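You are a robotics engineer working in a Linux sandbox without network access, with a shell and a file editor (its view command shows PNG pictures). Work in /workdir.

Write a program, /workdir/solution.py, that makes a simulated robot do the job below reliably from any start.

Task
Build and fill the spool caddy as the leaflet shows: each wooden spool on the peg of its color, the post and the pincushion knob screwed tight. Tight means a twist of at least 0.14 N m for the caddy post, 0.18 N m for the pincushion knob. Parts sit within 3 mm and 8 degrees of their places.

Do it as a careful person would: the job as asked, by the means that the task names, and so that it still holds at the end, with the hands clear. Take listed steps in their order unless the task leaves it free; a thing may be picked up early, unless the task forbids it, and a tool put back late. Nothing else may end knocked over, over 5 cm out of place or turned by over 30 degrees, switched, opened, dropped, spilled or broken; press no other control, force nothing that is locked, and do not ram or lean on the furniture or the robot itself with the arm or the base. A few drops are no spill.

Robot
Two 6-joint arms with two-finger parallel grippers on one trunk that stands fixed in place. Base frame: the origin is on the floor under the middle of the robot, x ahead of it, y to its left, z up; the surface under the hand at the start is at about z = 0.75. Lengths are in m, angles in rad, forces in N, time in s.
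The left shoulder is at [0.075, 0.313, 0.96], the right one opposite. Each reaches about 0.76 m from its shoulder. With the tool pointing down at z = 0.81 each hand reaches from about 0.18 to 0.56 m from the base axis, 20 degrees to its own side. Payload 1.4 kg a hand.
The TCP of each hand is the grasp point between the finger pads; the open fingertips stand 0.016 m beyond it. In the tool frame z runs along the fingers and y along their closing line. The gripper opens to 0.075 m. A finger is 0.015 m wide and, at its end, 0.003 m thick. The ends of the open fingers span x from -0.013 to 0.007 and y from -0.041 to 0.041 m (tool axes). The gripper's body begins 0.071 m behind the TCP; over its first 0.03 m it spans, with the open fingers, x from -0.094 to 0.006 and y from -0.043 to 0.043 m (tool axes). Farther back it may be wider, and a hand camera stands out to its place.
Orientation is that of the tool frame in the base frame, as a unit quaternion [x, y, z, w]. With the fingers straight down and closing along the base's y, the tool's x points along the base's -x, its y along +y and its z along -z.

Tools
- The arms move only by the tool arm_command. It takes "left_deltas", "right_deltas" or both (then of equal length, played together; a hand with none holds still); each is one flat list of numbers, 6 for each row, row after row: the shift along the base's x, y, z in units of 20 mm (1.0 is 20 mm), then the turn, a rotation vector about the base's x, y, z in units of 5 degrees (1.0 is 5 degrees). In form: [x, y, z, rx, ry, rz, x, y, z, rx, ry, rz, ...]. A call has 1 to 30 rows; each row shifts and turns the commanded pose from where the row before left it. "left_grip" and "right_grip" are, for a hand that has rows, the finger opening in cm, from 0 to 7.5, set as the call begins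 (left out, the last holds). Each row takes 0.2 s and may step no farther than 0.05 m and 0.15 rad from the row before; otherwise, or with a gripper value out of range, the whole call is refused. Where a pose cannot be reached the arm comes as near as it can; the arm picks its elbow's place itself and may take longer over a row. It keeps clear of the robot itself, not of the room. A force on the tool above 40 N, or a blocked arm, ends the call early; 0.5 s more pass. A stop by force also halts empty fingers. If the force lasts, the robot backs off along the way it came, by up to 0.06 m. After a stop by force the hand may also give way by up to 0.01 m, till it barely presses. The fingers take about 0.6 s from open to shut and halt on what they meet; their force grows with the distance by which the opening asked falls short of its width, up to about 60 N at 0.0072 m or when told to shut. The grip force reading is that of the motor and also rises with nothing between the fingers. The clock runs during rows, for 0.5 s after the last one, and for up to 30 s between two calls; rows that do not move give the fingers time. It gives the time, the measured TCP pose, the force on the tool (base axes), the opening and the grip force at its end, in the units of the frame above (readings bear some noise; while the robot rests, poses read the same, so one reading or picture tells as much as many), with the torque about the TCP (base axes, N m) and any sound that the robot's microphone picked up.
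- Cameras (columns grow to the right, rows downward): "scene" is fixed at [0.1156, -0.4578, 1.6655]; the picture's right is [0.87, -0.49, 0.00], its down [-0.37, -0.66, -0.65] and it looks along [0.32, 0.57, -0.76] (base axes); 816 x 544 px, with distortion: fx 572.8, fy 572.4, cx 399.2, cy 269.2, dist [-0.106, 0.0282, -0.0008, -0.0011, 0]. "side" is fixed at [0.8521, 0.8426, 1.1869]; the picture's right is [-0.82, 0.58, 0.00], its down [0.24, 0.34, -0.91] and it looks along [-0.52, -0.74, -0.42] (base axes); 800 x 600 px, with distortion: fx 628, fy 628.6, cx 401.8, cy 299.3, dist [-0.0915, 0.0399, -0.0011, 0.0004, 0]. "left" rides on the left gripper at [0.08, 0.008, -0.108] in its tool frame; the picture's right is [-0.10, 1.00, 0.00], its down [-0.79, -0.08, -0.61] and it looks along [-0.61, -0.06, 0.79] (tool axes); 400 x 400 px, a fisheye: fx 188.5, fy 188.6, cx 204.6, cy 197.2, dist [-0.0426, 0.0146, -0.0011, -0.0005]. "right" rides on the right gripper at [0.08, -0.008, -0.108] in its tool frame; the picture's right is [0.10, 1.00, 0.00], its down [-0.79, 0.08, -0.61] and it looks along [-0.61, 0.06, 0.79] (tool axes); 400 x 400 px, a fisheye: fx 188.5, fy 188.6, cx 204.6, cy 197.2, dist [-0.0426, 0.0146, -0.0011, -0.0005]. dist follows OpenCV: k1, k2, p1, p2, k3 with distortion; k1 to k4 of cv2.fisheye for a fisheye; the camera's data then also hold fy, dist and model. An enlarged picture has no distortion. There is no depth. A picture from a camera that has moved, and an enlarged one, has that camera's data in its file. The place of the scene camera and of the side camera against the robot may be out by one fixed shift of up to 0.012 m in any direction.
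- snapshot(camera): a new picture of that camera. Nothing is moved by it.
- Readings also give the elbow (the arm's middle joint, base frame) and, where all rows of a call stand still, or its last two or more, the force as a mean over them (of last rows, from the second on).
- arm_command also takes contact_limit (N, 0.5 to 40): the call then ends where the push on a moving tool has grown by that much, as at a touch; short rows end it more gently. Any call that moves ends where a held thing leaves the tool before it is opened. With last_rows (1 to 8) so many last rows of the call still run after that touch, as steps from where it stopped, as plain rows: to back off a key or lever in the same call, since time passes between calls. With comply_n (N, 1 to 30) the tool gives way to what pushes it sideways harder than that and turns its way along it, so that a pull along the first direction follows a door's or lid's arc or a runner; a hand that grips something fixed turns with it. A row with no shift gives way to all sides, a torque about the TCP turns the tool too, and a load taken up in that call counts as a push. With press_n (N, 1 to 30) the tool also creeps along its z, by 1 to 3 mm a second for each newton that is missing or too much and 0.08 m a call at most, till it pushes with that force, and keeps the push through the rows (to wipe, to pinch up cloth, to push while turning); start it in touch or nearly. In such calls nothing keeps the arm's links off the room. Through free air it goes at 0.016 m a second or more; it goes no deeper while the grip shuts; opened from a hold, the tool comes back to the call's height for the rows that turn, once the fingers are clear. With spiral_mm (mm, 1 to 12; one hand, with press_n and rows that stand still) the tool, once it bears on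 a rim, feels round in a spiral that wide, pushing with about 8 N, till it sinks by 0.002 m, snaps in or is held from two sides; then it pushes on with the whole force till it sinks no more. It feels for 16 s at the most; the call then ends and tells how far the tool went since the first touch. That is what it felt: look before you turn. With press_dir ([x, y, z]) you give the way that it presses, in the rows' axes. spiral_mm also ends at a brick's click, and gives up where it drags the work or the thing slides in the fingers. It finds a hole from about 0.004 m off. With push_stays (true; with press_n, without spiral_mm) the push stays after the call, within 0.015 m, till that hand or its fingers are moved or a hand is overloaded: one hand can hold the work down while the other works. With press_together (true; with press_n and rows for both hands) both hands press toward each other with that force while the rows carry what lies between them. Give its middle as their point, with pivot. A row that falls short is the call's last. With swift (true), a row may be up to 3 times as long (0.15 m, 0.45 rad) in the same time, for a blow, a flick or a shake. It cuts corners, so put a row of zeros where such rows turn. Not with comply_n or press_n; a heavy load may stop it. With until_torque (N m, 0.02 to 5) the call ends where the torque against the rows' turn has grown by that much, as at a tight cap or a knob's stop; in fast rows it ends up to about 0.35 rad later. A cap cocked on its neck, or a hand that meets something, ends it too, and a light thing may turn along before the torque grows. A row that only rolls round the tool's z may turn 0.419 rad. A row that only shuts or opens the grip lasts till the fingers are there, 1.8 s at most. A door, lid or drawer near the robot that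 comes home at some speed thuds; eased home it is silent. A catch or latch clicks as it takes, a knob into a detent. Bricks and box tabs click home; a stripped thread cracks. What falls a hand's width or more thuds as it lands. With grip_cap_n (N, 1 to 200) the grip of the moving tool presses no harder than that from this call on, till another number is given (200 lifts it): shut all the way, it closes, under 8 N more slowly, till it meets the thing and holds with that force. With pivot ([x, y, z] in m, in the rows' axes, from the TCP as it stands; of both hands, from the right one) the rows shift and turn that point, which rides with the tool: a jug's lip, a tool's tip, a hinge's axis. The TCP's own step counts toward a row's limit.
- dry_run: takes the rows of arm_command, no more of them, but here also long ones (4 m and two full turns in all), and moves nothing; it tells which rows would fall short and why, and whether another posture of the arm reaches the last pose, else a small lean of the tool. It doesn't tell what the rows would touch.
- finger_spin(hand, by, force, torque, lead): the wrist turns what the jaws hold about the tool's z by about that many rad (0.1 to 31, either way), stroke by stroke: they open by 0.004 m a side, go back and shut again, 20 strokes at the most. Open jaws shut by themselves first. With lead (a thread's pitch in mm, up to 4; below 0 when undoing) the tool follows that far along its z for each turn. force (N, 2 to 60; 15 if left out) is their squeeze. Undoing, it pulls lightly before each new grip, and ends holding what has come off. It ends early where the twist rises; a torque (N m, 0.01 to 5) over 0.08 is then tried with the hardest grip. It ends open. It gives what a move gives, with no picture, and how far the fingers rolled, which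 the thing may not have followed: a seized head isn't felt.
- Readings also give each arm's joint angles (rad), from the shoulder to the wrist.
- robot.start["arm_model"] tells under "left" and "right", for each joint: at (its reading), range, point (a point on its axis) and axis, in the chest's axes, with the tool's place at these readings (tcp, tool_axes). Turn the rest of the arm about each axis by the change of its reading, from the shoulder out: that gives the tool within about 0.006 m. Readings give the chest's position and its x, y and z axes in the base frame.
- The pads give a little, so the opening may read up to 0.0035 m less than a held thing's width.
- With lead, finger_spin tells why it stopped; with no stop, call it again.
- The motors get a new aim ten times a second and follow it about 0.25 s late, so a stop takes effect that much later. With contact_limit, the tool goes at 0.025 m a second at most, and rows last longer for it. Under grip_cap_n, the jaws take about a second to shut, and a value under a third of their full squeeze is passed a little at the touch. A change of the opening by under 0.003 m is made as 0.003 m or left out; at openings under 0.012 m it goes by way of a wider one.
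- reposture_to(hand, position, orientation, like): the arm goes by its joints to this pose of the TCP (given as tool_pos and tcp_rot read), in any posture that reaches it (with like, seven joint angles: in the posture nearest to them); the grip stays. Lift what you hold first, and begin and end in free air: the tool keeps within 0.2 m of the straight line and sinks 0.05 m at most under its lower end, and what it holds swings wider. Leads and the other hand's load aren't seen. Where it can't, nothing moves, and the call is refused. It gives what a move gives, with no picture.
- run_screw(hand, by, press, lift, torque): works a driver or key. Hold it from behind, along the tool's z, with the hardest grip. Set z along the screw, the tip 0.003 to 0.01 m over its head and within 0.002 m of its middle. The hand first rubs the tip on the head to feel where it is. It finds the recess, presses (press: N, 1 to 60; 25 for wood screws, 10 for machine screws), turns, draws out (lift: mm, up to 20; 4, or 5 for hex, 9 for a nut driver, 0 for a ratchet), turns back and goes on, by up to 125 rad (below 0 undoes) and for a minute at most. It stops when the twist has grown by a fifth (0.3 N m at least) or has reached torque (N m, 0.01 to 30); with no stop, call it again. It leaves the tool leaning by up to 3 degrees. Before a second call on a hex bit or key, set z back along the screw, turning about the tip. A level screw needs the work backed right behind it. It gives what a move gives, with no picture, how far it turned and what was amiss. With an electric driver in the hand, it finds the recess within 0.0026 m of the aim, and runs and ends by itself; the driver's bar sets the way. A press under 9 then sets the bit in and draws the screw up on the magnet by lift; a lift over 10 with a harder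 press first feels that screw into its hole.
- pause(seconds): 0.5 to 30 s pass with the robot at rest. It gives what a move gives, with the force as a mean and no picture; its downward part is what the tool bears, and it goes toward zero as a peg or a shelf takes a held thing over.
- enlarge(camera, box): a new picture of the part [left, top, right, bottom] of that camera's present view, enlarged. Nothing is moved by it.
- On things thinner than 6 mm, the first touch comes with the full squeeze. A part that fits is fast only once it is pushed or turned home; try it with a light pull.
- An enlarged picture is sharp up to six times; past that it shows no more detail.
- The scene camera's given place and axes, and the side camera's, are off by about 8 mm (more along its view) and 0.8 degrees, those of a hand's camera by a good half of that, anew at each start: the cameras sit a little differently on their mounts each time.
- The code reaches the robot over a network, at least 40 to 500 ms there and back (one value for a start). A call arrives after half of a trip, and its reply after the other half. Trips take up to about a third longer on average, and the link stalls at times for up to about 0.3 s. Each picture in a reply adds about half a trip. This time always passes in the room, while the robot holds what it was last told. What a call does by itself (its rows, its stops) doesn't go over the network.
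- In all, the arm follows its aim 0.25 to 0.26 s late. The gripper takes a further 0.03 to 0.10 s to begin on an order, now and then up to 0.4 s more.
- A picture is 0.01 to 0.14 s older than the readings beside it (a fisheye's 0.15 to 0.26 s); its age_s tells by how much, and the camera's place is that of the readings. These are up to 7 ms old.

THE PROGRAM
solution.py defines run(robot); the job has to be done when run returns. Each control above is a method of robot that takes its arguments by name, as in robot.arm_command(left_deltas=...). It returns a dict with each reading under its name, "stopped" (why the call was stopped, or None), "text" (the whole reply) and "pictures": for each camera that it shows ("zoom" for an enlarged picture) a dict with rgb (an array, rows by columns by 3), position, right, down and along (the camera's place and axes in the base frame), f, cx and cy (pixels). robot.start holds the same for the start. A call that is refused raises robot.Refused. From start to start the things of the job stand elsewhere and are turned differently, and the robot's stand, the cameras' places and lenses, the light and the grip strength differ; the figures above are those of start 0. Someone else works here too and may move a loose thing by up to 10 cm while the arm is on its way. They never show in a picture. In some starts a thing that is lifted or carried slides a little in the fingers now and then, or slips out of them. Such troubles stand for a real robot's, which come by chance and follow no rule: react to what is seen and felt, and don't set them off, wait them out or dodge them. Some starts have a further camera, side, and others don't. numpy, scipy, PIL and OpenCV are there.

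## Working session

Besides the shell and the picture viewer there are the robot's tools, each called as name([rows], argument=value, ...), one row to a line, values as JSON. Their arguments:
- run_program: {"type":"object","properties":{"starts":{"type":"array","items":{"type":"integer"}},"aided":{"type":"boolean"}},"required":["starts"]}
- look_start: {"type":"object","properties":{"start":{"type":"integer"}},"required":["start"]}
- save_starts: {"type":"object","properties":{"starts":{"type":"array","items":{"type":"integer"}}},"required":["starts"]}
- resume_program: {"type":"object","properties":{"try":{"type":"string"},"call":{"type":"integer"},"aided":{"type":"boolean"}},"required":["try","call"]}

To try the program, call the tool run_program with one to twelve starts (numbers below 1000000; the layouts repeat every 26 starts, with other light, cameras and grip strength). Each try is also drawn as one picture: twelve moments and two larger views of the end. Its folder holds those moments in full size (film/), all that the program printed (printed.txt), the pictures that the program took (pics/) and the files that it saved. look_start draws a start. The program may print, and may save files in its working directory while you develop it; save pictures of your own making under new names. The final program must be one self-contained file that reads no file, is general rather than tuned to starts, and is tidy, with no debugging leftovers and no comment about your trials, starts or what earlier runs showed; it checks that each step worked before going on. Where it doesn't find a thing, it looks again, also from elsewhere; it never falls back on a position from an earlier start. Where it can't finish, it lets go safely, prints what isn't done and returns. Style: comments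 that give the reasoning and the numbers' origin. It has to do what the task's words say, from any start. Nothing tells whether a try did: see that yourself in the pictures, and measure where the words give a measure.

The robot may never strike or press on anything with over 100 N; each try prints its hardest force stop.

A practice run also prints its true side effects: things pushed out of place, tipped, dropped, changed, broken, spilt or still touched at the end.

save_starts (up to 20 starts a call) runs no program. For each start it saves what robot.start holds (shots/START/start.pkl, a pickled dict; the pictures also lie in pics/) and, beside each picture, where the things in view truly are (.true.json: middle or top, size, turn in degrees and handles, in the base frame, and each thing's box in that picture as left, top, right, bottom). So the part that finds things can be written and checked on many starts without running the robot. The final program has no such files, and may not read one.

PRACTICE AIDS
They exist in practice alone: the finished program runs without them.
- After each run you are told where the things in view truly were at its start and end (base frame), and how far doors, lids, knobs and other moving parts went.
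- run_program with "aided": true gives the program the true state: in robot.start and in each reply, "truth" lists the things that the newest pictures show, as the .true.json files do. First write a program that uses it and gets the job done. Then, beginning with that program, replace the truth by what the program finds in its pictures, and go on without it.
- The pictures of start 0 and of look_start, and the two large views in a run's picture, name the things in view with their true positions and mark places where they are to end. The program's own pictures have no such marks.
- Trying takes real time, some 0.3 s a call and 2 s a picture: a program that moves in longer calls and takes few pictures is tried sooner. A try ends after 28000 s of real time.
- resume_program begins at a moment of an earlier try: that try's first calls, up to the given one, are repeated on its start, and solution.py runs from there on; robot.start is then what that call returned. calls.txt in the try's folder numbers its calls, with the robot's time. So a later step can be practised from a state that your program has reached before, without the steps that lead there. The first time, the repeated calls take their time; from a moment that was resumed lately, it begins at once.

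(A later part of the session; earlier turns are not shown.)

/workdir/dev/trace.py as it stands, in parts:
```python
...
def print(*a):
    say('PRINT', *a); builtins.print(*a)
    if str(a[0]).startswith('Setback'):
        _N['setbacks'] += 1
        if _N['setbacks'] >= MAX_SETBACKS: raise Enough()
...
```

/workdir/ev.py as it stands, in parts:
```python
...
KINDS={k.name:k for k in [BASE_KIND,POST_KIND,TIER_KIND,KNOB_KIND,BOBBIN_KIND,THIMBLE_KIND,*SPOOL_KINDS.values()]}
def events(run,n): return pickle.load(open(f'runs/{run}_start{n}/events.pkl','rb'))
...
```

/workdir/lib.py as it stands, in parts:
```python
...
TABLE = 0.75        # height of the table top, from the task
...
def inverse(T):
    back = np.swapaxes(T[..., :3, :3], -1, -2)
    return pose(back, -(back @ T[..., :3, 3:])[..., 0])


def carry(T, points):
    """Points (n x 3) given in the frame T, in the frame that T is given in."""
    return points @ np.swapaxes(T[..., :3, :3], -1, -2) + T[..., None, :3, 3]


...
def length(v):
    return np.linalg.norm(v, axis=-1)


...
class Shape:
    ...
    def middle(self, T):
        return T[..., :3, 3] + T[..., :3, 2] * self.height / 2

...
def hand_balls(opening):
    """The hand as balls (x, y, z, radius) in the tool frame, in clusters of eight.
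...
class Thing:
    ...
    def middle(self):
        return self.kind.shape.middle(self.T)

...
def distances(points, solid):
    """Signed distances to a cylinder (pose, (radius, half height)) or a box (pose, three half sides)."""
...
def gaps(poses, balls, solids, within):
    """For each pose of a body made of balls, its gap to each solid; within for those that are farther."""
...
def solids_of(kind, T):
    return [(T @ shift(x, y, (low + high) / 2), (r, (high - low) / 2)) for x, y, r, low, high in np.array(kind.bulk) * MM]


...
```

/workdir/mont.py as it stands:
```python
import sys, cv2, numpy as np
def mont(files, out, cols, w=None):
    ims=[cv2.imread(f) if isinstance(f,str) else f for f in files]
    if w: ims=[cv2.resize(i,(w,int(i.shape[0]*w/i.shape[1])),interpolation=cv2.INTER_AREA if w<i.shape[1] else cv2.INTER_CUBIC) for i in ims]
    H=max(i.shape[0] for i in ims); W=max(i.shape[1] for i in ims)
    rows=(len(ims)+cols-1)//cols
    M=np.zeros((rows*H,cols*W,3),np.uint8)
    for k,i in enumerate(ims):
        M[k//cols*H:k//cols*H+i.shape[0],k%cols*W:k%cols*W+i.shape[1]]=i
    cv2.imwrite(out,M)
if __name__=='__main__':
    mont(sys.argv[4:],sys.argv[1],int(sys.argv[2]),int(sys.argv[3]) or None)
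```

```bash
cd /workdir && grep -n "does not get down" runs/024_start*/say.txt | cut -c1-140; grep -n -B4 "does not get down" runs/024_start1/say.txt | cut -c1-170 | head -24; grep -B3 "does not get down" runs/024_start8/say.txt runs/024_start13/say.txt | cut -c1-190; cat pics.py; ls runs/024_start1 runs/024_start1/film
```

```text
runs/024_start1/say.txt:10:[149 176] PRINT Setback: the hand does not get down to the caddy post.
runs/024_start1/say.txt:14:[173 198] PRINT Setback: the hand does not get down to the caddy post.
runs/024_start1/say.txt:18:[197 220] PRINT Setback: the hand does not get down to the caddy post.
runs/024_start1/say.txt:22:[221 241] PRINT Setback: the hand does not get down to the caddy post.
runs/024_start1/say.txt:26:[245 263] PRINT Setback: the hand does not get down to the caddy post.
runs/024_start1/say.txt:50:[346 375] PRINT Setback: the hand does not get down to the caddy post.
runs/024_start1/say.txt:54:[366 396] PRINT Setback: the hand does not get down to the caddy post.
runs/024_start13/say.txt:47:[269 439] PRINT Setback: the hand does not get down to the blue spool.
runs/024_start13/say.txt:122:[669 933] PRINT Setback: the hand does not get down to the upper tier.
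runs/024_start13/say.txt:126:[688 953] PRINT Setback: the hand does not get down to the upper tier.
runs/024_start3/say.txt:94:[479 711] PRINT Setback: the hand does not get down to the white spool.
runs/024_start3/say.txt:98:[498 737] PRINT Setback: the hand does not get down to the white spool.
runs/024_start8/say.txt:50:[302 521] PRINT Setback: the hand does not get down to the blue spool.
6-[142 97] STATE survey after call 141
7-[142 97] plan post [361 305 764] t91 left cost 0.68 seat pitch -25 open 44 q [ 0.07  0.95 -0.12  1.15 -0.05 -0.14] cpu 0.73
8-[148 172]   hover [-1.14  0.22  0.49] [360 305 765] t90 ok
9-[149 176]   down err [ 0.79  1.29 15.39] F [-1.6  0.4 10.2]
10:[149 176] PRINT Setback: the hand does not get down to the caddy post.
11-[166 182] plan post [360 305 765] t90 left cost 1.00 seat pitch -25 open 44 q [ 0.07  0.95 -0.11  1.14 -0.05 -0.14] cpu 0.68
12-[172 194]   hover [ 0.07 -0.06 -0.07] [360 305 765] t90 ok
13-[173 198]   down err [-1.86  0.26 16.93] F [-3.7 -0.2 10.8]
14:[173 198] PRINT Setback: the hand does not get down to the caddy post.
15-[190 204] plan post [360 305 765] t90 left cost 1.21 seat pitch -25 open 44 q [ 0.07  0.95 -0.11  1.14 -0.05 -0.14] cpu 0.72
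16-[196 215]   hover [-0.17 -0.11  0.04] [360 305 765] t90 ok
17-[197 220]   down err [ 0.1   0.47 16.37] F [-2.2  0.3  9.9]
18:[197 220] PRINT Setback: the hand does not get down to the caddy post.
19-[214 225] plan post [360 305 765] t90 left cost 1.14 seat pitch -25 open 44 q [ 0.07  0.95 -0.11  1.14 -0.05 -0.14] cpu 0.73
20-[220 237]   hover [ 0.43 -0.1   0.05] [360 305 765] t90 ok
21-[221 241]   down err [ 0.45  2.05 15.75] F [ 0.9  1.9 11.3]
22:[221 241] PRINT Setback: the hand does not get down to the caddy post.
23-[238 247] plan post [360 305 765] t90 left cost 1.31 seat pitch -25 open 44 q [ 0.07  0.95 -0.11  1.14 -0.05 -0.14] cpu 0.70
24-[244 258]   hover [-0.19  0.42 -0.02] [360 305 765] t90 ok
25-[245 263]   down err [-0.43  1.14 16.28] F [ 0.   1.5 10.9]
26:[245 263] PRINT Setback: the hand does not get down to the caddy post.
--
46-[324 352] STATE 2 after call 323
47-[341 360] plan post [360 305 765] t90 left cost 0.66 seat pitch -25 open 44 q [ 0.07  0.95 -0.11  1.14 -0.05 -0.14] cpu 0.74
runs/024_start8/say.txt-[296 506] plan blue [709 378 770] t0 left cost 0.72 seat pitch 50 open 44 q [ 0.16  1.13 -0.48  0.05 -0.22  0.22] cpu 0.41
runs/024_start8/say.txt-[301 516]   hover [-1.87  0.98  0.  ] [707 379 770] t0 ok
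runs/024_start8/say.txt-[302 521]   down err [ 2.62 -0.05 15.04] F [0.2 0.1 6.2]
runs/024_start8/say.txt:[302 521] PRINT Setback: the hand does not get down to the blue spool.
--
runs/024_start13/say.txt-[263 428] plan blue [407 117 770] t0 left cost 0.05 seat pitch 40 open 44 q [-0.47  0.4   0.8  -0.32 -0.07  0.04] cpu 2.73
runs/024_start13/say.txt-[268 436]   hover [ 0.89 -0.37  0.  ] [408 117 770] t0 ok
runs/024_start13/say.txt-[269 439]   down err [ 13.83 -13.64  14.49] F [ 0.4 -1.5  6.6]
runs/024_start13/say.txt:[269 439] PRINT Setback: the hand does not get down to the blue spool.
--
runs/024_start13/say.txt-[664 919] plan tier [370 207 760] t0 left cost 0.26 seat pitch 40 open 41 q [-0.37  0.28  1.07 -0.43  0.21 -0.3 ] cpu 0.75
runs/024_start13/say.txt-[668 930]   hover [ 1.33 -0.07  0.  ] [371 207 760] t0 ok
runs/024_start13/say.txt-[669 933]   down err [16.62 -2.22  9.56] F [-2.2  2.7  9.8]
runs/024_start13/say.txt:[669 933] PRINT Setback: the hand does not get down to the upper tier.
runs/024_start13/say.txt-[683 939] plan tier [384 199 760] t0 left cost 0.43 seat pitch 40 open 41 q [-0.38  0.32  1.   -0.4   0.21 -0.31] cpu 0.84
runs/024_start13/say.txt-[687 949]   hover [1.86 0.08 0.  ] [386 199 760] t0 ok
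runs/024_start13/say.txt-[688 953]   down err [11.91  0.4   9.66] F [-3.2  2.5 11.6]
runs/024_start13/say.txt:[688 953] PRINT Setback: the hand does not get down to the upper tier.
# montage of logged pictures: pics.py run call call ...
import sys,cv2,numpy as np
from replay import *
from mont import mont
import glob
L=load('runs/'+sys.argv[1]); ims=[]
for a in sys.argv[2:]:
    for n in (range(int(a.split('-')[0]),int(a.split('-')[1])+1) if '-' in a else [int(a)]):
        if n<len(L) and L[n][0]=='enlarge':
            im=np.ascontiguousarray(unpack(L[n][2])['pictures']['zoom']['rgb'][...,::-1]); cv2.putText(im,'%d %s'%(n,L[n][1]['camera']),(3,22),0,0.8,(0,255,255),2); ims.append(im)
mont(ims,'v/pics.png',min(len(ims),4),min(400,1400//min(len(ims),4)))
runs/024_start1:
calls.txt
cmds.pkl
events.pkl
film
film.png
log.pkl
pics
printed.txt
say.txt
solution.py
state_1.pkl
state_2.pkl
state_survey.pkl

runs/024_start1/film:
00_0s.png
01_23s.png
02_50s.png
03_75s.png
04_103s.png
05_122s.png
06_155s.png
07_182s.png
08_227s.png
09_272s.png
10_338s.png
11_396s.png
```

```bash
cd /workdir && cat src/20_shapes.py | sed -n 95,205p
```

```text
            weights = np.r_[weights, np.minimum(1, self.widths[face] / spacing) * (np.abs(graze) < 1)]
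        points, tangents, weights = points[weights > 0], tangents[weights > 0], weights[weights > 0]
        open_ = (1 - self.cast(eye, points - eye)[0]) * length(points - eye) < 0.6 * MM
        return points[open_], tangents[open_], weights[open_]


# The leaflet's view from above: red in front, then these against the clock.
PEG_COLOURS = ('red', 'orange', 'yellow', 'green', 'blue', 'purple', 'white')
PEGS = {colour: 66.0 * np.array([np.sin(2 * np.pi * i / 7), -np.cos(2 * np.pi * i / 7)])
        for i, colour in enumerate(PEG_COLOURS)}
PINS = [39.0 * np.array([np.cos(angle), np.sin(angle)]) for angle in np.array([45, 135, 225, -45]) * DEG]

BASE = Shape(
    (0, 0, [(0, -1), (83, -1, 'walnut'), (87.4, 3.4, 'walnut'), (87.75, 13.4, 'walnut'), (83.95, 20, 'walnut'),
            (0, 20, 'walnut')]),
    (0, 0, [(2.5, 20), (2.5, 32.8, 'steel'), (1.9, 33.8, 'steel'), (0, 33.8, 'steel')]),
    *[(*PEGS[colour], [(16.47, 20.1), (2.93, 20.1, colour), (2.93, 48.4, 'beech'), (2.45, 49.4, 'beech'),
                       (0, 49.4, 'beech')]) for colour in PEG_COLOURS])
POST = Shape((0, 0, [(0, 14), (3.2, 14, 'hole'), (3.2, 0, 'hole'), (14.92, 0, 'walnut'), (14.92, 14.85, 'walnut'),
                     (9, 20.1, 'walnut'), (11.97, 26.7, 'walnut'), (11.97, 57.5, 'walnut'), (9.1, 65.65, 'walnut'),
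                     (13.92, 73.6, 'walnut'), (13.92, 79.7, 'walnut'), (2.95, 79.7, 'walnut'), (2.95, 108.4, 'steel'),
                     (2.1, 109.6, 'steel'), (0, 109.6, 'steel')]))
TIER = Shape(
    (0, 0, [(3.27, 0), (52.9, 0, 'walnut'), (52.9, 6.4, 'walnut'), (52.5, 6.8, 'walnut'), (13.33, 6.8, 'walnut'),
            (13.33, 17.7, 'walnut'), (3.27, 17.7, 'walnut'), (3.27, 0, 'hole')]),
    *[(*pin, [(2.7, 6.8), (2.7, 19.2, 'beech'), (1.7, 20.8, 'beech'), (0, 20.8, 'beech')]) for pin in PINS])
KNOB = Shape((0, 0, [(0, 12), (3.2, 12, 'hole'), (3.2, 0, 'hole'), (15.8, 0, 'walnut'), (15.8, 13, 'walnut'),
                     (22.95, 17.7, 'walnut'), (22.95, 27.7, 'walnut'), (21.7, 31.7, 'cushion'), (19.75, 35.8, 'cushion'),
                     (14.4, 40.6, 'cushion'), (7.3, 43.8, 'cushion'), (0, 44.7, 'cushion')]))
THIMBLE = Shape((0, 0, [(0, 19), (6.3, 17, 'brass'), (8.4, 0, 'brass'), (9.55, 0, 'brass'), (9.55, 1.95, 'brass'),
                        (8.88, 3.3, 'brass'), (7.14, 17.6, 'brass'), (5, 20.85, 'brass'), (0, 20.85, 'brass')]))
BOBBIN = Shape((0, 0, [(3.1, 0), (10.29, 0, 'steel'), (10.29, 1.05, 'steel'), (9.39, 1.05, 'steel'), (9.39, 10.5, 'pink'),
                       (10.29, 10.5, 'steel'), (10.29, 11.55, 'steel'), (3.1, 11.55, 'steel'), (3.1, 0, 'hole')]))

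# What a held part is lined up with, once the post is in the base and the tier on the post.
BASE_WITH_POST = Shape(*BASE.bodies, *POST.moved(0, 0, 20))
TIER_WITH_STUD = Shape(*TIER.bodies, *POST.moved(0, 0, -79.7))


def spool_shape(colour):
    return Shape((0, 0, [(3.5, 0), (4.8, 0, 'beech'), (12.42, 0, colour), (14.5, 0, 'beech'), (14.86, 0.35, 'beech'),
                         (14.86, 2.3, 'beech'), (12.3, 5.1, 'beech'), (14.04, 5.1, colour), (14.04, 35.1, colour),
                         (12.3, 35.1, colour), (14.86, 37.9, 'beech'), (14.86, 39.85, 'beech'), (14.5, 40.2, 'beech'),
                         (12.42, 40.2, 'beech'), (4.8, 40.2, colour), (3.5, 40.2, 'beech'), (3.5, 0, 'hole')]))


@dataclass(eq=False)
class Kind:
    name: str
    shape: Shape
    colour: str                 # the finish by which it is spotted
    bulk: list                  # cylinders that hold it: (x, y, radius, from, to), in mm
    grips: list = ()            # where the pads may take it, best first: (height, width), in mm
    girth: float = 0.0          # what the open fingers have to pass, in mm
    either_end: bool = False    # it is the same upside down
    support: float = 0.5        # share of its edges that a true sighting shows at least


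# Grip heights keep the fingertips, which reach 8 mm below the pads' middle, off what the part
# stands on. Walnut on walnut and steel on the grey table show few edges, hence the lower shares.
BASE_KIND = Kind('caddy base', BASE, 'walnut', [(0, 0, 88, 0, 19), (0, 0, 2.5, 20, 34)]
                 + [(*peg, 3, 20, 49.4) for peg in PEGS.values()])
POST_KIND = Kind('caddy post', POST, 'walnut', [(0, 0, 15, 0, 18), (0, 0, 12, 18, 70), (0, 0, 14, 70, 80), (0, 0, 3, 80, 110)],
                 [(48, 24), (35, 24), (76, 27.8)], 30)
TIER_KIND = Kind('upper tier', TIER, 'walnut', [(0, 0, 53, 0, 5.8), (0, 0, 13.3, 6.8, 17.7)]
                 + [(*pin, 2.7, 6.8, 20.8) for pin in PINS], [(16.3, 26.7)], 26.7, support=0.45)
KNOB_KIND = Kind('pincushion knob', KNOB, 'cushion', [(0, 0, 16, 0, 15), (0, 0, 23, 15, 33), (0, 0, 18, 33, 44)],
                 [(24, 45.9)], 46, support=0.35)
BOBBIN_KIND = Kind('bobbin', BOBBIN, 'pink', [(0, 0, 10.3, 0, 11.6)], [(9.5, 20.6)], 20.6, True, 0.4)
THIMBLE_KIND = Kind('thimble', THIMBLE, 'brass', [(0, 0, 9.5, 0, 4), (0, 0, 8.5, 4, 20.9)], [(12, 16.2), (10, 16.8)], 19)
SPOOL_KINDS = {colour: Kind(f'{colour} spool', spool_shape(colour), colour, [(0, 0, 14.9, 0, 40.2)],
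                            [(27, 29.2), (20, 28.6), (34, 29.7)], 29.7, True) for colour in PEG_COLOURS}


class Outline:
    """Straight edges, as lines through lists of corners."""

    def __init__(self, *outlines):
        self.outlines = outlines

    def edges(self, eye, spacing):
        points, tangents = [], []
        for outline in self.outlines:
            for a, b in zip(outline, outline[1:]):
                count = int(np.clip(length(b - a) / spacing, 3, 14))
                points.append(a + np.linspace(0.15, 0.85, count)[:, None] * (b - a))
                tangents.append(np.tile(unit(b - a), (count, 1)))
        points = np.vstack(points)
        return points, np.vstack(tangents), np.ones(len(points))


SQUARE = np.array([(1, 1, 0), (1, -1, 0), (-1, -1, 0), (-1, 1, 0), (1, 1, 0)])

# The two square boards that parts come on. The larger one has three short pins along one side.
BOARD_HALVES, BOARD_HEIGHT = (0.095, 0.105), 0.009
BOARD_PINS = shift(np.array([-0.071, -0.021, 0.029]), -0.059, BOARD_HEIGHT)

# The leaflet: an A3 sheet that leans back on a stand.
SHEET = shift(z=0.0045) @ turn(1, -60 * DEG) @ shift(x=0.15)      # its middle, from that of its foot
SHEET_HALF = np.array([0.15, 0.21, 0.0])
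SHEET_CORNERS = SQUARE * SHEET_HALF
LEAFLET = Outline(carry(SHEET, SHEET_CORNERS))

# A finger's outline as the hand's own camera sees it, in the tool frame (mm, y from the pad):
# along the straight edge to the tip, and back along the flared edge.
FINGER = np.array([(6.7, 19.4, -40.9), (6.0, 7.82, -12.4), (5.9, 3.02, 14.1), (6.0, 2.04, 15.1),
                   (4.57, 0.25, 16.05), (-8.94, -0.07, 12.15), (-34.7, 0.8, -20.9)]) * MM


def both_fingers(points, opening):
    return [(points + [0, opening / 2, 0]) * [1, side, 1] for side in (-1, 1)]
```

```bash
cd /workdir && cat replay.py | head -60; ls runs/024_start1/pics | head -5; ls runs/024_start1/pics | wc -l; sed -n 140,152p runs/024_start1/calls.txt | cut -c1-150
```

```text
import pickle, cv2, numpy as np
def load(path):
    out=[]
    with open(path+'/log.pkl','rb') as f:
        while True:
            try: out.append(pickle.load(f))
            except Exception: break
    return out
def unpack(r):
    r=dict(r); r['pictures']={c:{**p,'rgb':cv2.imdecode(p['rgb'],1)} for c,p in r.get('pictures',{}).items()}; return r
class Ended(BaseException): pass
class Replay:
    offline=True
    class Refused(Exception): pass
    def __init__(s,path,until=None):
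        s.log=load(path); s.start=unpack(s.log[0][2]); s.n=1; s.until=until or len(s.log); s.truth={t['name'] + (str(t['centre']) if 'bobbin' in t['name'] else ''):t for t in s.start.get('truth',[])}; s.clock=0
    def __getattr__(s,name):
        if name.startswith('__'): raise AttributeError(name)
        def f(**k):
            if s.n>=s.until: raise Ended('end of log at %d'%s.n)
            n,kk,r=s.log[s.n]
            if n!=name: raise Ended('call %d: log has %s, program calls %s'%(s.n,n,name))
            s.n+=1
            if 'refused' in r: raise s.Refused(r['refused'])
            for t in r.get('truth',[]): s.truth[t['name'] + (str(t['centre']) if 'bobbin' in t['name'] else '')]=t
            s.clock=r.get('clock',s.clock)
            return unpack(r)
        return f
000_left.json
000_left.png
000_right.json
000_right.png
000_scene.json
578
140 165.9 s enlarge
141 166.2 s enlarge
142 171.6 s arm_command
143 171.8 s enlarge
144 172.5 s enlarge
145 172.7 s enlarge
146 173.0 s enlarge
147 173.4 s enlarge
148 176.1 s arm_command
149 177.9 s arm_command
150 181.6 s arm_command
151 181.7 s enlarge
152 183.7 s enlarge
```

View /workdir/runs/024_start1/film/08_227s.png

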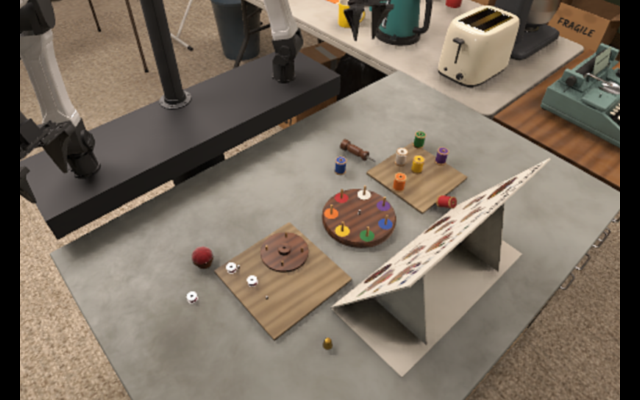

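```bash
cd /workdir && cat ev.py | head -30; cat dump.py; cat rp.py
```

```text
# access to dumped events: E=events('024',0); views_of('024',0,e)
import pickle,numpy as np,cv2
from lib import *
import lib
from replay import load,unpack
from mont import mont
np.set_printoptions(precision=2,suppress=True,linewidth=200)
KINDS={k.name:k for k in [BASE_KIND,POST_KIND,TIER_KIND,KNOB_KIND,BOBBIN_KIND,THIMBLE_KIND,*SPOOL_KINDS.values()]}
def events(run,n): return pickle.load(open(f'runs/{run}_start{n}/events.pkl','rb'))
_L={}
def views_of(run,n,e):
    if (run,n) not in _L: _L.clear(); _L[run,n]=load(f'runs/{run}_start{n}')
    out=[]
    for k,name,T,f,c,cov in e['views']:
        v=View(unpack(_L[run,n][k][2])['pictures']['zoom'],T); v.covered=np.unpackbits(cov)[:v.covered.size].reshape(v.covered.shape).astype(np.float32); v.name=name; out.append(v)
    return out
def host_shape(e): return TIER_WITH_STUD if e['part'].split()[-1] in('knob','bobbin','thimble') else BASE_WITH_POST if e['tight'] else BASE
def crop(view,items,centre,r,size=330):
    c=view.project(centre); h=r*view.scale(centre); k=size/(2*h); M=np.array([[k,0,size/2-k*c[0]],[0,k,size/2-k*c[1]]])
    im=cv2.warpAffine(view.rgb[...,::-1],M,(size,size),flags=cv2.INTER_CUBIC)
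    for shape,T in items:
        for u in visible_edges(view,shape,T,[i for i in items if i[1] is not T],3)[1]:
            cv2.circle(im,tuple(np.round((M@np.r_[u,1])*16).astype(int).tolist()),12,(255,255,0),-1,cv2.LINE_AA,4)
    return im
# replays runs and stores every gauge (views + poses), jog and arrival: dump.py run start...
import sys,pickle
from rp import *
run=sys.argv[1]
for n in sys.argv[2:]:
    S,R=start(f'{run}_start{n}'); E=[]; cur=[]
    S.MAX_CLOCK=1e9
    @S.after(S.Lookout,'look')
    def _(v,s,name,points): cur.append((R.n-1,name,v)); del cur[:-4]
    old=S.Lookout.gauge
    def gauge(s,arm,part,seat,held=None):
        cur.clear(); w=s.world; host0=seat.host.T.copy(); others=[(t.kind.name,t.T.copy()) for t in w.things(part,seat.host)]
        r=old(s,arm,part,seat,held)
        E.append(dict(what='gauge',n=R.n,part=part.kind.name,arm=arm.name,q=arm.q,way=arm.way,tool=arm.tool,held0=held,held=r[1],T=r[0],host=seat.host.T.copy(),host0=host0,seatT=seat.T,peg=seat.peg,tight=w.post.tight,others=others,lag=arm.lag.copy(),
             views=[(k,name,v.T.copy(),v.f,v.centre,np.packbits(v.covered>0.5)) for k,name,v in cur]))
        return r
    S.Lookout.gauge=gauge
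    oj=S.Rig.jog
    def jog(s,arm,change,rows=1):
        q,way,lag=arm.q,arm.way,arm.lag.copy(); r=oj(s,arm,change,rows)
        E.append(dict(what='jog',n=R.n,arm=arm.name,q0=q,way0=way,q=arm.q,way=arm.way,change=change,lag=lag,got=r,tool=arm.tool,rows=rows,play=arm.play,force=arm.force)); return r
    S.Rig.jog=jog
    oa=S.Rig.arrive
    def arrive(s,arm,q,before=(),grip=None):
        lag=arm.lag.copy(); oa(s,arm,q,before,grip)
        E.append(dict(what='arrive',n=R.n,arm=arm.name,goal=q,now=arm.now,way=arm.way,lag=lag,err=S.between(arm.true(q),arm.tool),long=len(before),tool=arm.tool,opening=arm.opening,force=arm.force,things=[(t.kind.name,t.T.copy()) for t in (S._N['job'].world.things())]))
    S.Rig.arrive=arrive
    @S.after(S.Job,'enter')
    def _(r,s,grasp,tip): E.append(dict(what='enter',n=R.n,ok=r,tip=tip,held=grasp.held,arm=grasp.arm.name))
    om=S.Rig.move
    def move(s,arm,goals=None,grip=None,settle=2):
        om(s,arm,goals,grip,settle); w=S._N['job'].world
        E.append(dict(what='move',n=R.n,arm=arm.name,tool=arm.tool,goal=arm.true(arm.goal),q=arm.q,qgoal=arm.goal,way=arm.way,force=arm.force,opening=arm.opening,base=w.base.T))
    S.Rig.move=move
    S.builtins=types.SimpleNamespace(print=lambda *a:None)
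    go(S,R)
    pickle.dump(E,open(f'runs/{run}_start{n}/events.pkl','wb')); print(n,len(E),R.n,flush=True)
# offline replay of a run with its own solution.py (or the present one): from rp import *; S,R=start('018_start4')
import sys,glob,types,builtins,numpy as np,cv2
from replay import *
from mont import mont
def start(run,own=True,until=None):
    path='runs/'+run
    S=types.ModuleType('S'); sys.modules['S']=S
    exec(compile(open(path+'/solution.py' if own else 'solution.py').read(),'solution.py','exec'),S.__dict__)
    return S,Replay(path,until)
def go(S,R,quiet=True):
    if quiet: S.say=lambda *a:None
    try: S.run(R)
    except Ended as e: print(e)
    return S._N.get('job')
```

```bash
cd /workdir && cat > t26.py <<'EOF'
from ev import *
import lib
for n,call in ((1,149),(1,173),(8,302),(3,479),(3,498)):
    E=events('024',n); e=[e for e in E if e['what']=='arrive' and e['n']<=call][-1]
    T=e['tool']; print(n,call,e['n'],'err',e['err'][:3]*1e3,'open',e['opening'], 'tool z',T[2,3])
    balls=hand_balls(e['opening'])
    for name,P in e['things']:
        k=KINDS[name]
        if length(k.shape.middle(P)-T[:3,3])>0.2: continue
        g=min(gaps(T[None],balls,solids_of(k,P),0.03)[0])
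        if g<0.02:
            pts=carry(inverse(T)@P,k.shape.rims); W=carry(T,balls[:,:3]); d=np.min([distances(W,s) for s in solids_of(k,P)],0)-balls[:,3]; i=d.argmin()
            j=length(pts-balls[i,:3]).argmin()
            print('   ',name,'gap %.1f'%(g*1e3),'ball',balls[i]*1e3,'near rim pt',pts[j]*1e3)
    W=carry(T,balls[:,:3]); i=(W[:,2]-balls[:,3])[176:].argmin()+176; print('    lowest non-finger above table %.1f'%((W[i,2]-balls[i,3]-TABLE)*1e3),balls[i]*1e3, 'at',W[i])
EOF
OMP_NUM_THREADS=1 python3 t26.py; ./sy 024 3 465 500 170
```

```text
1 149 149 err [ 0.81  1.29 15.39] open 0.044 tool z 0.7893622301626909
    caddy post gap 10.5 ball [ -9.02 -22.    12.     0.  ] near rim pt [-12.12 -12.71  16.09]
    lowest non-finger above table 71.6 [-72.   0. -95.  24.] at [0.46 0.32 0.85]
1 173 173 err [-1.83  0.26 16.93] open 0.044 tool z 0.7907457856867991
    caddy post gap 11.9 ball [ -9.02 -22.    12.     0.  ] near rim pt [-15.42 -11.9   16.29]
    lowest non-finger above table 72.2 [-72.   0. -95.  24.] at [0.46 0.32 0.85]
8 302 302 err [ 2.66 -0.05 15.09] open 0.0438 tool z 0.7984719241031324
    purple spool gap 18.9 ball [  80.    0. -110.   17.] near rim pt [  99.36   26.09 -125.91]
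    blue spool gap 6.5 ball [  6.  -21.9  12.    0. ] near rim pt [  3.53 -15.19  12.38]
    lowest non-finger above table 37.0 [  80.    0. -110.   17.] at [0.57 0.4  0.8 ]
3 479 479 err [ -2.12 -22.66  21.05] open 0.0439 tool z 0.8114644462351369
    caddy post gap 5.6 ball [-27.75  21.95 -12.     0.84] near rim pt [-31.04  16.56  -9.87]
    red spool gap 12.0 ball [  6.   -33.25 -21.     1.38] near rim pt [  8.44 -45.23 -14.96]
    white spool gap 10.6 ball [  6.   -21.95  12.     0.  ] near rim pt [ 16.27 -18.23  11.59]
    lowest non-finger above table 43.2 [  80.    0. -110.   17.] at [0.47 0.1  0.81]
3 498 498 err [ -0.76 -23.99  19.51] open 0.0439 tool z 0.8105637659923777
    caddy post gap 5.7 ball [-34.86  21.95 -21.     1.38] near rim pt [-34.64  15.33 -18.12]
    red spool gap 13.4 ball [  6.   -33.25 -21.     1.38] near rim pt [  9.67 -46.96 -15.73]
    white spool gap 9.0 ball [  6.   -21.95  12.     0.  ] near rim pt [ 15.1  -20.23  12.  ]
    lowest non-finger above table 54.1 [  80.    0. -110.   17.] at [0.47 0.1  0.82]
[475 679] search None False green err [3 1 1] t90; yellow err [3 -1 0] t0; orange err [1 -1 0] t0; white err [-32 -2 -20] t0; purple err [5 1 0] t0; blue err [4 -2 0] t0;
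[475 679] plan white [400 0 770] t0 left cost 2.51 seat pitch 50 open 44 q [-0.48 0.9 -0.17 0.84 -0.89 1.59]
[478 708] hover [0. 0. 0.] [400 0 770] t0 ok
[479 711] down err [-2.15 -22.64 21.04] F [-0.8 0. 8.3]
[479 711] PRINT Setback: the hand does not get down to the white spool.
[494 718] plan white [400 0 770] t0 left cost 2.48 seat pitch 45 open 44 q [-0.51 0.87 -0.16 0.82 -0.8 1.54]
[497 734] hover [0. 0. 0.] [400 0 770] t0 ok
[498 737] down err [-0.8 -23.97 19.49] F [-4.5 -1.6 7.6]
[498 737] PRINT Setback: the hand does not get down to the white spool.
```

```bash
cd /workdir && cat > t26.py <<'EOF'
from ev import *
import lib
for n,call in ((1,149),(8,302)):
    E=events('024',n); e=[e for e in E if e['what']=='arrive' and e['n']<=call][-1]
    T=e['tool']; print(n,call,e['n'],'err',e['err'][:3]*1e3,'open',e['opening'], 'tool',T)
    balls=hand_balls(e['opening'])
    for name,P in e['things']:
        k=KINDS[name]
        if length(k.shape.middle(P)-T[:3,3])>0.2: continue
        g=min(gaps(T[None],balls,solids_of(k,P),0.06)[0])
        pts=carry(inverse(T)@P,k.shape.rims); W=carry(T,balls[:,:3]); d=np.min([distances(W,s) for s in solids_of(k,P)],0)-balls[:,3]; i=d.argmin()
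        j=length(pts-balls[i,:3]).argmin()
        print('   ',name,k.shape.middle(P)*1e3,'gap %.1f'%(g*1e3),'ball',balls[i]*1e3,'near rim pt',pts[j]*1e3)
EOF
OMP_NUM_THREADS=1 python3 t26.py; python3 pics.py 024_start1 143-148; head -c 1500 runs/024_start1/printed.txt
```

```text
1 149 149 err [ 0.81  1.29 15.39] open 0.044 tool [[-0.9  -0.16 -0.42  0.36]
 [-0.15  0.99 -0.04  0.31]
 [ 0.42  0.02 -0.91  0.79]
 [ 0.    0.    0.    1.  ]]
    caddy post [360.17 305.27 764.8 ] gap 10.5 ball [ -9.02 -22.    12.     0.  ] near rim pt [-12.12 -12.71  16.09]
    green spool [446.1  459.56 779.1 ] gap 60.0 ball [-93.    46.   -57.     3.54] near rim pt [-95.86 123.13 -51.19]
    yellow spool [507.91 372.37 779.1 ] gap 29.6 ball [-93.  46. -69.   4.] near rim pt [-126.78   44.31  -67.56]
    orange spool [519.47 285.42 779.1 ] gap 26.4 ball [-93. -46. -69.   4.] near rim pt [-123.76  -43.34  -68.56]
    blue spool [369.75 223.79 770.1 ] gap 38.6 ball [  6.   -33.3  -21.     1.38] near rim pt [  0.43 -68.43  -2.2 ]
8 302 302 err [ 2.66 -0.05 15.09] open 0.0438 tool [[-0.61  0.17  0.77  0.7 ]
 [ 0.11  0.99 -0.12  0.38]
 [-0.78  0.01 -0.62  0.8 ]
 [ 0.    0.    0.    1.  ]]
    yellow spool [531.96 364.37 779.1 ] gap 21.5 ball [  80.    0. -110.   17.] near rim pt [  96.86  -31.97 -123.53]
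    orange spool [613.52 333.43 779.1 ] gap 32.2 ball [  6.   -45.9  -57.     3.54] near rim pt [ 41.09 -53.37 -53.86]
    purple spool [538.2  443.21 779.1 ] gap 18.9 ball [  80.    0. -110.   17.] near rim pt [  99.36   26.09 -125.91]
    blue spool [707.48 379.12 770.1 ] gap 6.5 ball [  6.  -21.9  12.    0. ] near rim pt [  3.53 -15.19  12.38]
Setback: the hand does not get down to the caddy post.
Setback: the hand does not get down to the caddy post.
Setback: the hand does not get down to the caddy post.
Setback: the hand does not get down to the caddy post.
Setback: the hand does not get down to the caddy post.
Setback: the hand does not get down to the caddy post.
Setback: the hand does not get down to the caddy post.
```

View /workdir/v/pics.png

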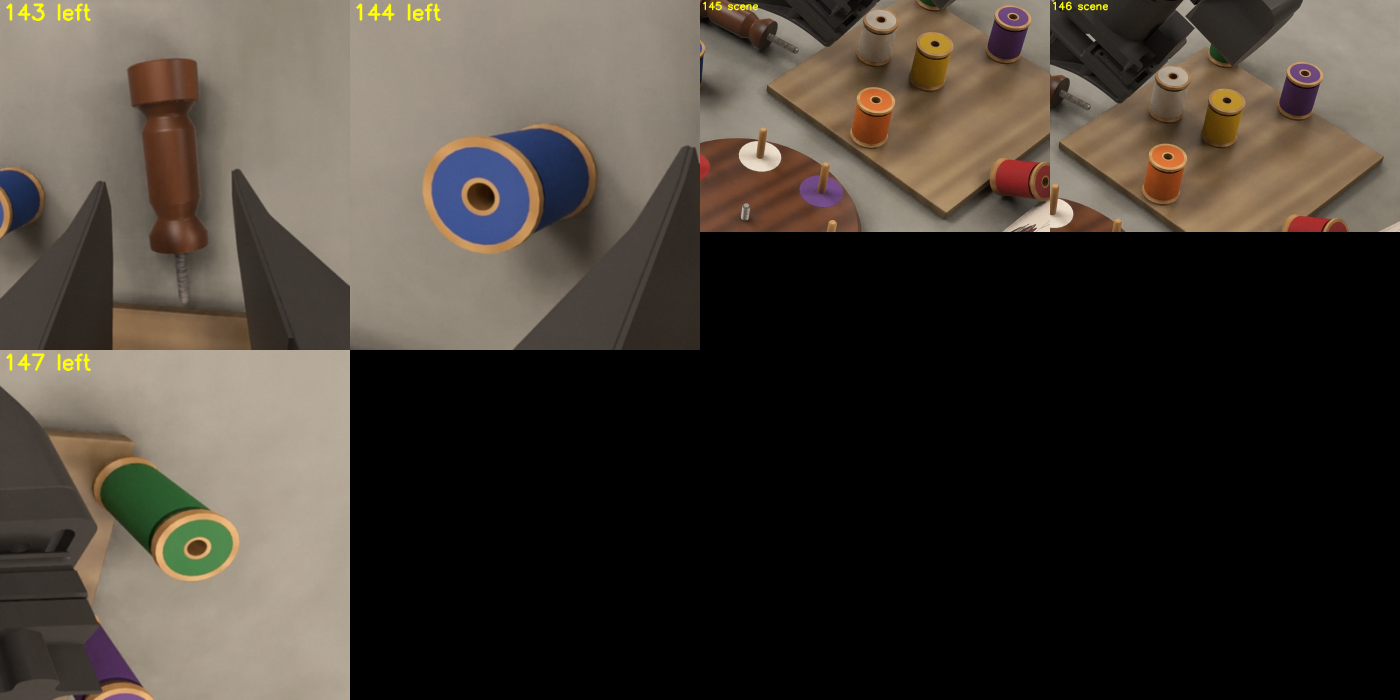

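```bash
cd /workdir && sed -n 1,7p runs/024_start1/say.txt | cut -c1-700; grep -h "search" runs/024_start*/say.txt runs/026_start*/say.txt | grep -o "[a-z]* none" | sort | uniq -c; grep -n "search" runs/02[46]_start*/say.txt | grep none | cut -c1-60,200-520 | head -20
```

```text
[14 8] overview base [517.59 146.25] -94.12 true [[0.533, 0.143, 0.775], -94.0] leaflet [647.41 137.35] 0.49 boards [[513.0, 369.0, 0, 0.095], [525.0, -91.0, 0, 0.105], [1037.0, 196.0, 31, 0.095]] true [([0.53, 0.365], -90.0)]
[60 97] calib left 9 rms [0.29 0.29 0.31 0.05 0.07 0.05] offset [-7.51 -0.04 -6.41 34.77 13.46 55.48]
[60 97] calib right 8 rms [0.71 0.82 0.55 0.06 0.15 0.03] offset [  4.14   6.28 -16.18  98.12 -50.92 -39.08]
[68 97] overview base [521.04 140.47] -94.61 true [[0.533, 0.143, 0.775], -94.0] leaflet [650.8 137. ] -0.25 boards [[518.0, 363.0, 0, 0.095], [526.0, -97.0, 0, 0.105], [1007.0, 236.0, 66, 0.095]] true [([0.53, 0.365], -90.0), ([0.54, -0.095], -90.0)]
[142 97] search None False cpu 49.99 post err [0 1 0] t91; green err [1 1 0] t0; yellow err [1 0 0] t0; orange err [0 0 0] t0; red err [ 1 -1  0] t58; white err [  -28 -1033    11] t0; purple err [1 0 0] t0; blue err [1 1 0] t0; tier err [-1  0  0] t0; knob err [-1  1  0] t0; bobbin err [-2  1  0] t0; bobbin err [-2  0  0] t0; bobbin err [-14  -7  14] t0; thimble err [-2  0 -1] t0
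[142 97] STATE survey after call 141
[142 97] plan post [361 305 764] t91 left cost 0.68 seat pitch -25 open 44 q [ 0.07  0.95 -0.12  1.15 -0.05 -0.14] cpu 0.73
     10 bobbin none
      1 knob none
runs/024_start11/say.txt:124:[788 835] search None False cpurr [-4  0  0] t0; bobbin err [-1 -2  0] t0; bobbin err [-2 -1  0] t0; thimble err [-3 -2 -1] t0
runs/024_start12/say.txt:130:[637 1010] search None False cprr [2 3 0] t0; bobbin none; bobbin err [-2  6  0] t90; thimble err [ 2  1 -1] t0
runs/024_start12/say.txt:131:[684 1010] search None True cpur [2 3 0] t0; bobbin none; bobbin err [-2  6  0] t90; thimble err [ 2  1 -1] t0
runs/024_start12/say.txt:132:[697 1040] search ['left'] Truen err [2 3 0] t0; bobbin none; bobbin err [-2  6  0] t90; thimble err [ 2  1 -1] t0
runs/024_start12/say.txt:133:[708 1047] search ['left'] Truen err [2 3 0] t0; bobbin none; bobbin err [-2  6  0] t90; thimble err [ 2  1 -1] t0
runs/024_start12/say.txt:134:[718 1054] search ['left'] Truen err [2 3 0] t0; bobbin none; bobbin err [-2  6  0] t90; thimble err [ 2  1 -1] t0
runs/024_start12/say.txt:135:[731 1064] search ['left'] Truen err [2 3 0] t0; bobbin none; bobbin err [-2  6  0] t90; thimble err [ 2  1 -1] t0
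runs/024_start12/say.txt:136:[741 1076] search ['right'] Truin err [2 3 0] t0; bobbin none; bobbin err [-2  6  0] t90; thimble err [ 2  1 -1] t0
runs/024_start12/say.txt:137:[751 1081] search ['right'] Truin err [2 3 0] t0; bobbin none; bobbin err [-2  6  0] t90; thimble err [ 2  1 -1] t0
runs/024_start12/say.txt:138:[761 1087] search ['right'] Truin err [2 3 0] t0; bobbin none; bobbin err [-2  6  0] t90; thimble err [ 2  1 -1] t0
runs/024_start12/say.txt:139:[772 1092] search ['right'] Truin err [2 3 0] t0; bobbin none; bobbin err [-2  6  0] t90; thimble err [ 2  1 -1] t0
```

```bash
cd /workdir && cat src/35_finding.py; sed -n 1,95p src/20_shapes.py | grep -n -A22 "FINISH" | head -50
```

```text
# ---------------------------------------------------------------------------------------------
# Finding things in pictures without knowing where they are.
# ---------------------------------------------------------------------------------------------

SURE = 0.2      # a fit that has this much more support than its kind needs is beyond doubt
HAND_SHADE = 0.35       # the share of a part's edges that the hand's shadow can blot out
LEVEL = doubt((0.01, 0.01, 0.002), (0.005, 0.005, 0.05))      # what is known of a thing that stands on the table


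def level_map(view, image, centre, count, cell, z):
    """A picture laid flat on the level z, count cells each way from centre: places, values, in sight."""
    steps = np.arange(-count, count + 1) * cell
    places = np.stack(np.meshgrid(centre[0] + steps, centre[1] + steps, [z], indexing='ij'), -1)[:, :, 0]
    pixels = view.project(places)
    shown = view.shows(pixels)
    return places, sample(image, pixels) * shown, shown


def ring_of_colours(view, near, radius, z):
    """The base's rough pose within radius of near, by the ring of colours on the level z, or None."""
    cell, rim = 4 * MM, 17      # the ring's radius is 17 cells
    count, discs = int(radius / cell), {}
    for colour in PEG_COLOURS[:-1]:
        places, patch, _ = level_map(view, view.likeness(colour), near, count + rim, cell, z)
        # A disc is a round patch with none of its colour around it.
        discs[colour] = cv2.GaussianBlur(patch, (0, 0), 2.0) - cv2.GaussianBlur(patch, (0, 0), 6.0)
    most, T = 0.5, None
    for yaw in np.arange(0, 360, 6) * DEG:
        votes = 0
        for colour, disc in discs.items():
            i, j = rim + np.round(turn(2, yaw)[:2, :2] @ PEGS[colour] * MM / cell).astype(int)
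            votes = votes + np.minimum(disc[i:i + 2 * count + 1, j:j + 2 * count + 1], 0.3)
        i, j = np.unravel_index(votes.argmax(), votes.shape)
        if votes[i, j] > most:
            most, T = votes[i, j], shift(*places[i + rim, j + rim, :2], TABLE) @ turn(2, yaw)
    return T


def find_base(view, near, radius):
    """The fit of the empty base within radius of near, or None. The camera's pose may be degrees off."""
    T = ring_of_colours(view, near, radius, TABLE + 0.02)
    if T is None:
        return None
    # The middles of the discs bring the tilt near enough for the edges to take over.
    seen = []
    for colour in PEG_COLOURS[:-1]:
        peg = np.r_[PEGS[colour] * MM, 0.02]
        places, patch, _ = level_map(view, view.likeness(colour), carry(T, peg[None])[0], 12, 2 * MM, TABLE + 0.02)
        if (patch > 0.2).sum() > 100:       # half a disc
            seen.append((peg, view.project(places[patch > 0.2].mean(0))))
    if len(seen) >= 3:
        pegs, middles = map(np.array, zip(*seen))
        scatter = 1.5 * MM * view.scale(T[:3, 3])

        def misfit(step):
            return np.r_[(view.project(carry(nudged(T, step), pegs)) - middles).ravel() / scatter, step / np.repeat([0.02, 0.07], 3)]
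        T = nudged(T, least_squares(misfit, np.zeros(6), loss='soft_l1', x_scale=0.01).x)
    fit = Fit([(view, BASE)], T, doubt(0.02, 0.1), reaches=(10, 8, 6, 4, 3, 2, 2))
    return fit if fit.support > 0.4 else None


def find_leaflet(views, base):
    """The pose of the leaflet's foot. It stands behind the base and is paler than what is around it."""
    yaw, behind, aside = grid(heading_of(base[:3, 3]) + np.arange(-90, 91, 3) * DEG, np.arange(0.08, 0.22, 0.01), np.arange(-0.12, 0.121, 0.01))
    poses = shift(*base[:3, 3]) @ turn(2, yaw) @ shift(behind, aside)
    points, tangents, _ = LEAFLET.edges(None, 0.03)
    outward = np.cross(SHEET[:3, 2], tangents)
    paler = 0
    for view in views:
        inside, outside = (view.project(carry(poses, points + side * 0.01 * outward)) for side in (-1, 1))
        pale = view.blurred(1.0).min(2)
        paler = paler + (np.clip(sample(pale, inside) - sample(pale, outside), -30, 30) * view.shows(inside) * view.shows(outside)).mean(1)
    fit = Fit([(view, LEAFLET) for view in views], poses[paler.argmax()], LEVEL, reaches=(8, 6, 4, 3, 2))
    return on_table(fit.T) if fit.support > 0.3 else None


def find_boards(views, base):
    """The boards around the base, as (pose, half side): squares of their wood's colour."""
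    cell, count = 4 * MM, 140
    maps = [level_map(view, view.likeness('board'), base[:3, 3], count, cell, TABLE + BOARD_HEIGHT) for view in views]
    places, wood = maps[0][0], np.float32(sum(m[1] for m in maps) / np.maximum(sum(m[2] for m in maps), 1))
    halves, yaws = grid(BOARD_HALVES, np.arange(0, 90, 3) * DEG)
    offsets = np.stack(np.mgrid[-40:41, -40:41], -1) * cell
    squares = [np.abs(offsets @ turn(2, yaw)[:2, :2]).max(2) / half for half, yaw in zip(halves, yaws)]
    fill = np.array([cv2.filter2D(wood, -1, (s < 1) / (s < 1).sum() - (abs(s - 1.1) < 0.1) / (abs(s - 1.1) < 0.1).sum()) for s in squares])
    fill[:, (places[..., 0] < 0.25) | (np.abs(places[..., 1]) > 0.62)] = 0      # beyond the table, wood is furniture
    boards = []
    while fill.max() > 0.2:
        k, i, j = np.unravel_index(fill.argmax(), fill.shape)
        guess = shift(*places[i, j, :2], TABLE) @ turn(2, yaws[k])
        fits = [(Fit([(view, Outline(SQUARE * half + BOARD_HEIGHT * UP)) for view in views], guess, LEVEL, reaches=(8, 5, 3, 2)), half)
                for half in BOARD_HALVES]
        fit, half = max(fits, key=lambda trial: trial[0].support)
        boards.append((on_table(fit.T), half))
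        fill[:, length(places - places[i, j]) < 1.8 * half] = 0
    return boards


def sightings(view, kind, centre, radius):
    """Where within radius of centre a part of this kind may be: patches of its colour, as (clearness, place)."""
    likeness = view.likeness(kind.colour)
    if kind.colour == 'white':
        # The table is of the same tint, but darker.
        pale = view.rgb.min(2)
        around = cv2.medianBlur(pale, 2 * min(int(0.04 * view.scale(centre)), 60) + 1)
        likeness = likeness * np.float32(np.clip((pale / (around + 1.0) - 1.08) / 0.12, 0, 1))
    cell = 1.5 * MM
    places, likeness, _ = level_map(view, likeness, centre, int(radius / cell), cell, centre[2] + 0.018)
    size = 0.6 * kind.shape.radius / cell
    patches = cv2.GaussianBlur(likeness, (0, 0), size) - 0.7 * cv2.GaussianBlur(likeness, (0, 0), 2.5 * size)
    found = []
    while len(found) < 3 and patches.max() > 0.05:
        found.append((patches.max(), places.reshape(-1, 3)[patches.argmax()]))
        patches[length(places - found[-1][1]) < 2 * kind.shape.span] = 0
    return found


def coloured(view, shape, T, finishes, others=()):
    """Whether these finishes show where the shape at T should have them."""
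    spots = colour_spots(view, shape, T, others)
    likeness = np.hstack([[]] + [sample(view.likeness(finish), spots[finish]) for finish in finishes if finish in spots])
    return len(likeness) > 5 and likeness.mean() > 0.3


def refit(view, kind, T, radius, others=(), shade=0.0):
    """The fit of a part that is known to within radius, or None. shade is the share of its edges that may be too dark."""
    T, _ = slide(view, kind.shape, T, radius, others)
    fit = Fit([(view, kind.shape)], T, doubt(0.006, 0.1), others)
    return fit if fit.support > (1 - shade) * kind.support and fit.seen > 15 and coloured(view, kind.shape, fit.T, [kind.colour], others) else None


def best_fit(*fits):
    return max(filter(None, fits), key=lambda fit: fit.support, default=None)


def recognise(view, kind, near, radius, others=()):
    """The fit of a part that stands, lies or leans with its middle within radius of near, or None."""
    shape = kind.shape

    def tried(middle, heading, tilt, radius):
        T, agreement = slide(view, shape, shape.placed(middle, heading, tilt), radius, others, stride=4)
        return agreement, shape.middle(T), heading, tilt

    def best(trials):
        return max(trials, key=lambda trial: trial[0])

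    # Headings are so fine that a part's ends are at most 4 mm from where they are tried.
    step = min(8 * MM / shape.span, 30 * DEG)
    headings = np.arange(0, np.pi / 2, step) if kind is TIER_KIND else [0.0]
    fit = refit(view, kind, shape.placed(*best(tried(near, heading, 0, radius) for heading in headings)[1:]), 2 * MM, others)
    if fit and fit.support > kind.support + SURE or kind is TIER_KIND:
        return fit
    fits = [fit]
    for tilt in (30, 60, 90) if kind.either_end else (90,) if kind is POST_KIND else (45, 85, 125):
        # Opposite leanings look much alike, so both halves of the compass are followed up.
        for half in (0, np.pi):
            trial = best(tried(near, half + heading, tilt * DEG, radius) for heading in np.arange(0, np.pi, step))
            for size in step * np.array([0.5, 0.4, 0.2]):
                trial = best(tried(trial[1], trial[2] + i * size, trial[3] + j * size, 3 * MM) for i, j in zip(*grid((0, -1, 1), (0, -1, 1))))
            fits.append(refit(view, kind, shape.placed(*trial[1:]), 2 * MM, others))
    return best_fit(*fits)


def refit_held(view, kind, T, tool, others=()):
    """The fit of a held part, or None. It may have slid in the fingers, or swung about the line between them."""
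    fits = [refit(view, kind, T, 5 * MM, others, HAND_SHADE)]
    if not fits[0] or fits[0].support < kind.support + 0.15:
        swung = tool @ PAD @ turn(1, np.arange(-90, 91, 7.5) * DEG) @ inverse(tool @ PAD) @ T
        T, _ = max((slide(view, kind.shape, T, 0.012, others, stride=3) for T in swung), key=lambda trial: trial[1])
        fits.append(refit(view, kind, T, 2 * MM, others, HAND_SHADE))
    return best_fit(*fits)


def register(view, shape, T, radius, others=()):
    """Corrects the view's pose so that it shows the shape at T. Gives that correction, or None if it is not there."""
    before = view.T
    view.T = T @ inverse(slide(view, shape, T, radius, others)[0]) @ view.T
    fit = Fit([(view, shape)], T, doubt(0.005, (0.012, 0.012, 0.03)), others)
    view.T = T @ inverse(fit.T) @ view.T
    return view.T @ inverse(before) if fit.support > 0.35 and fit.seen > 50 else None
```

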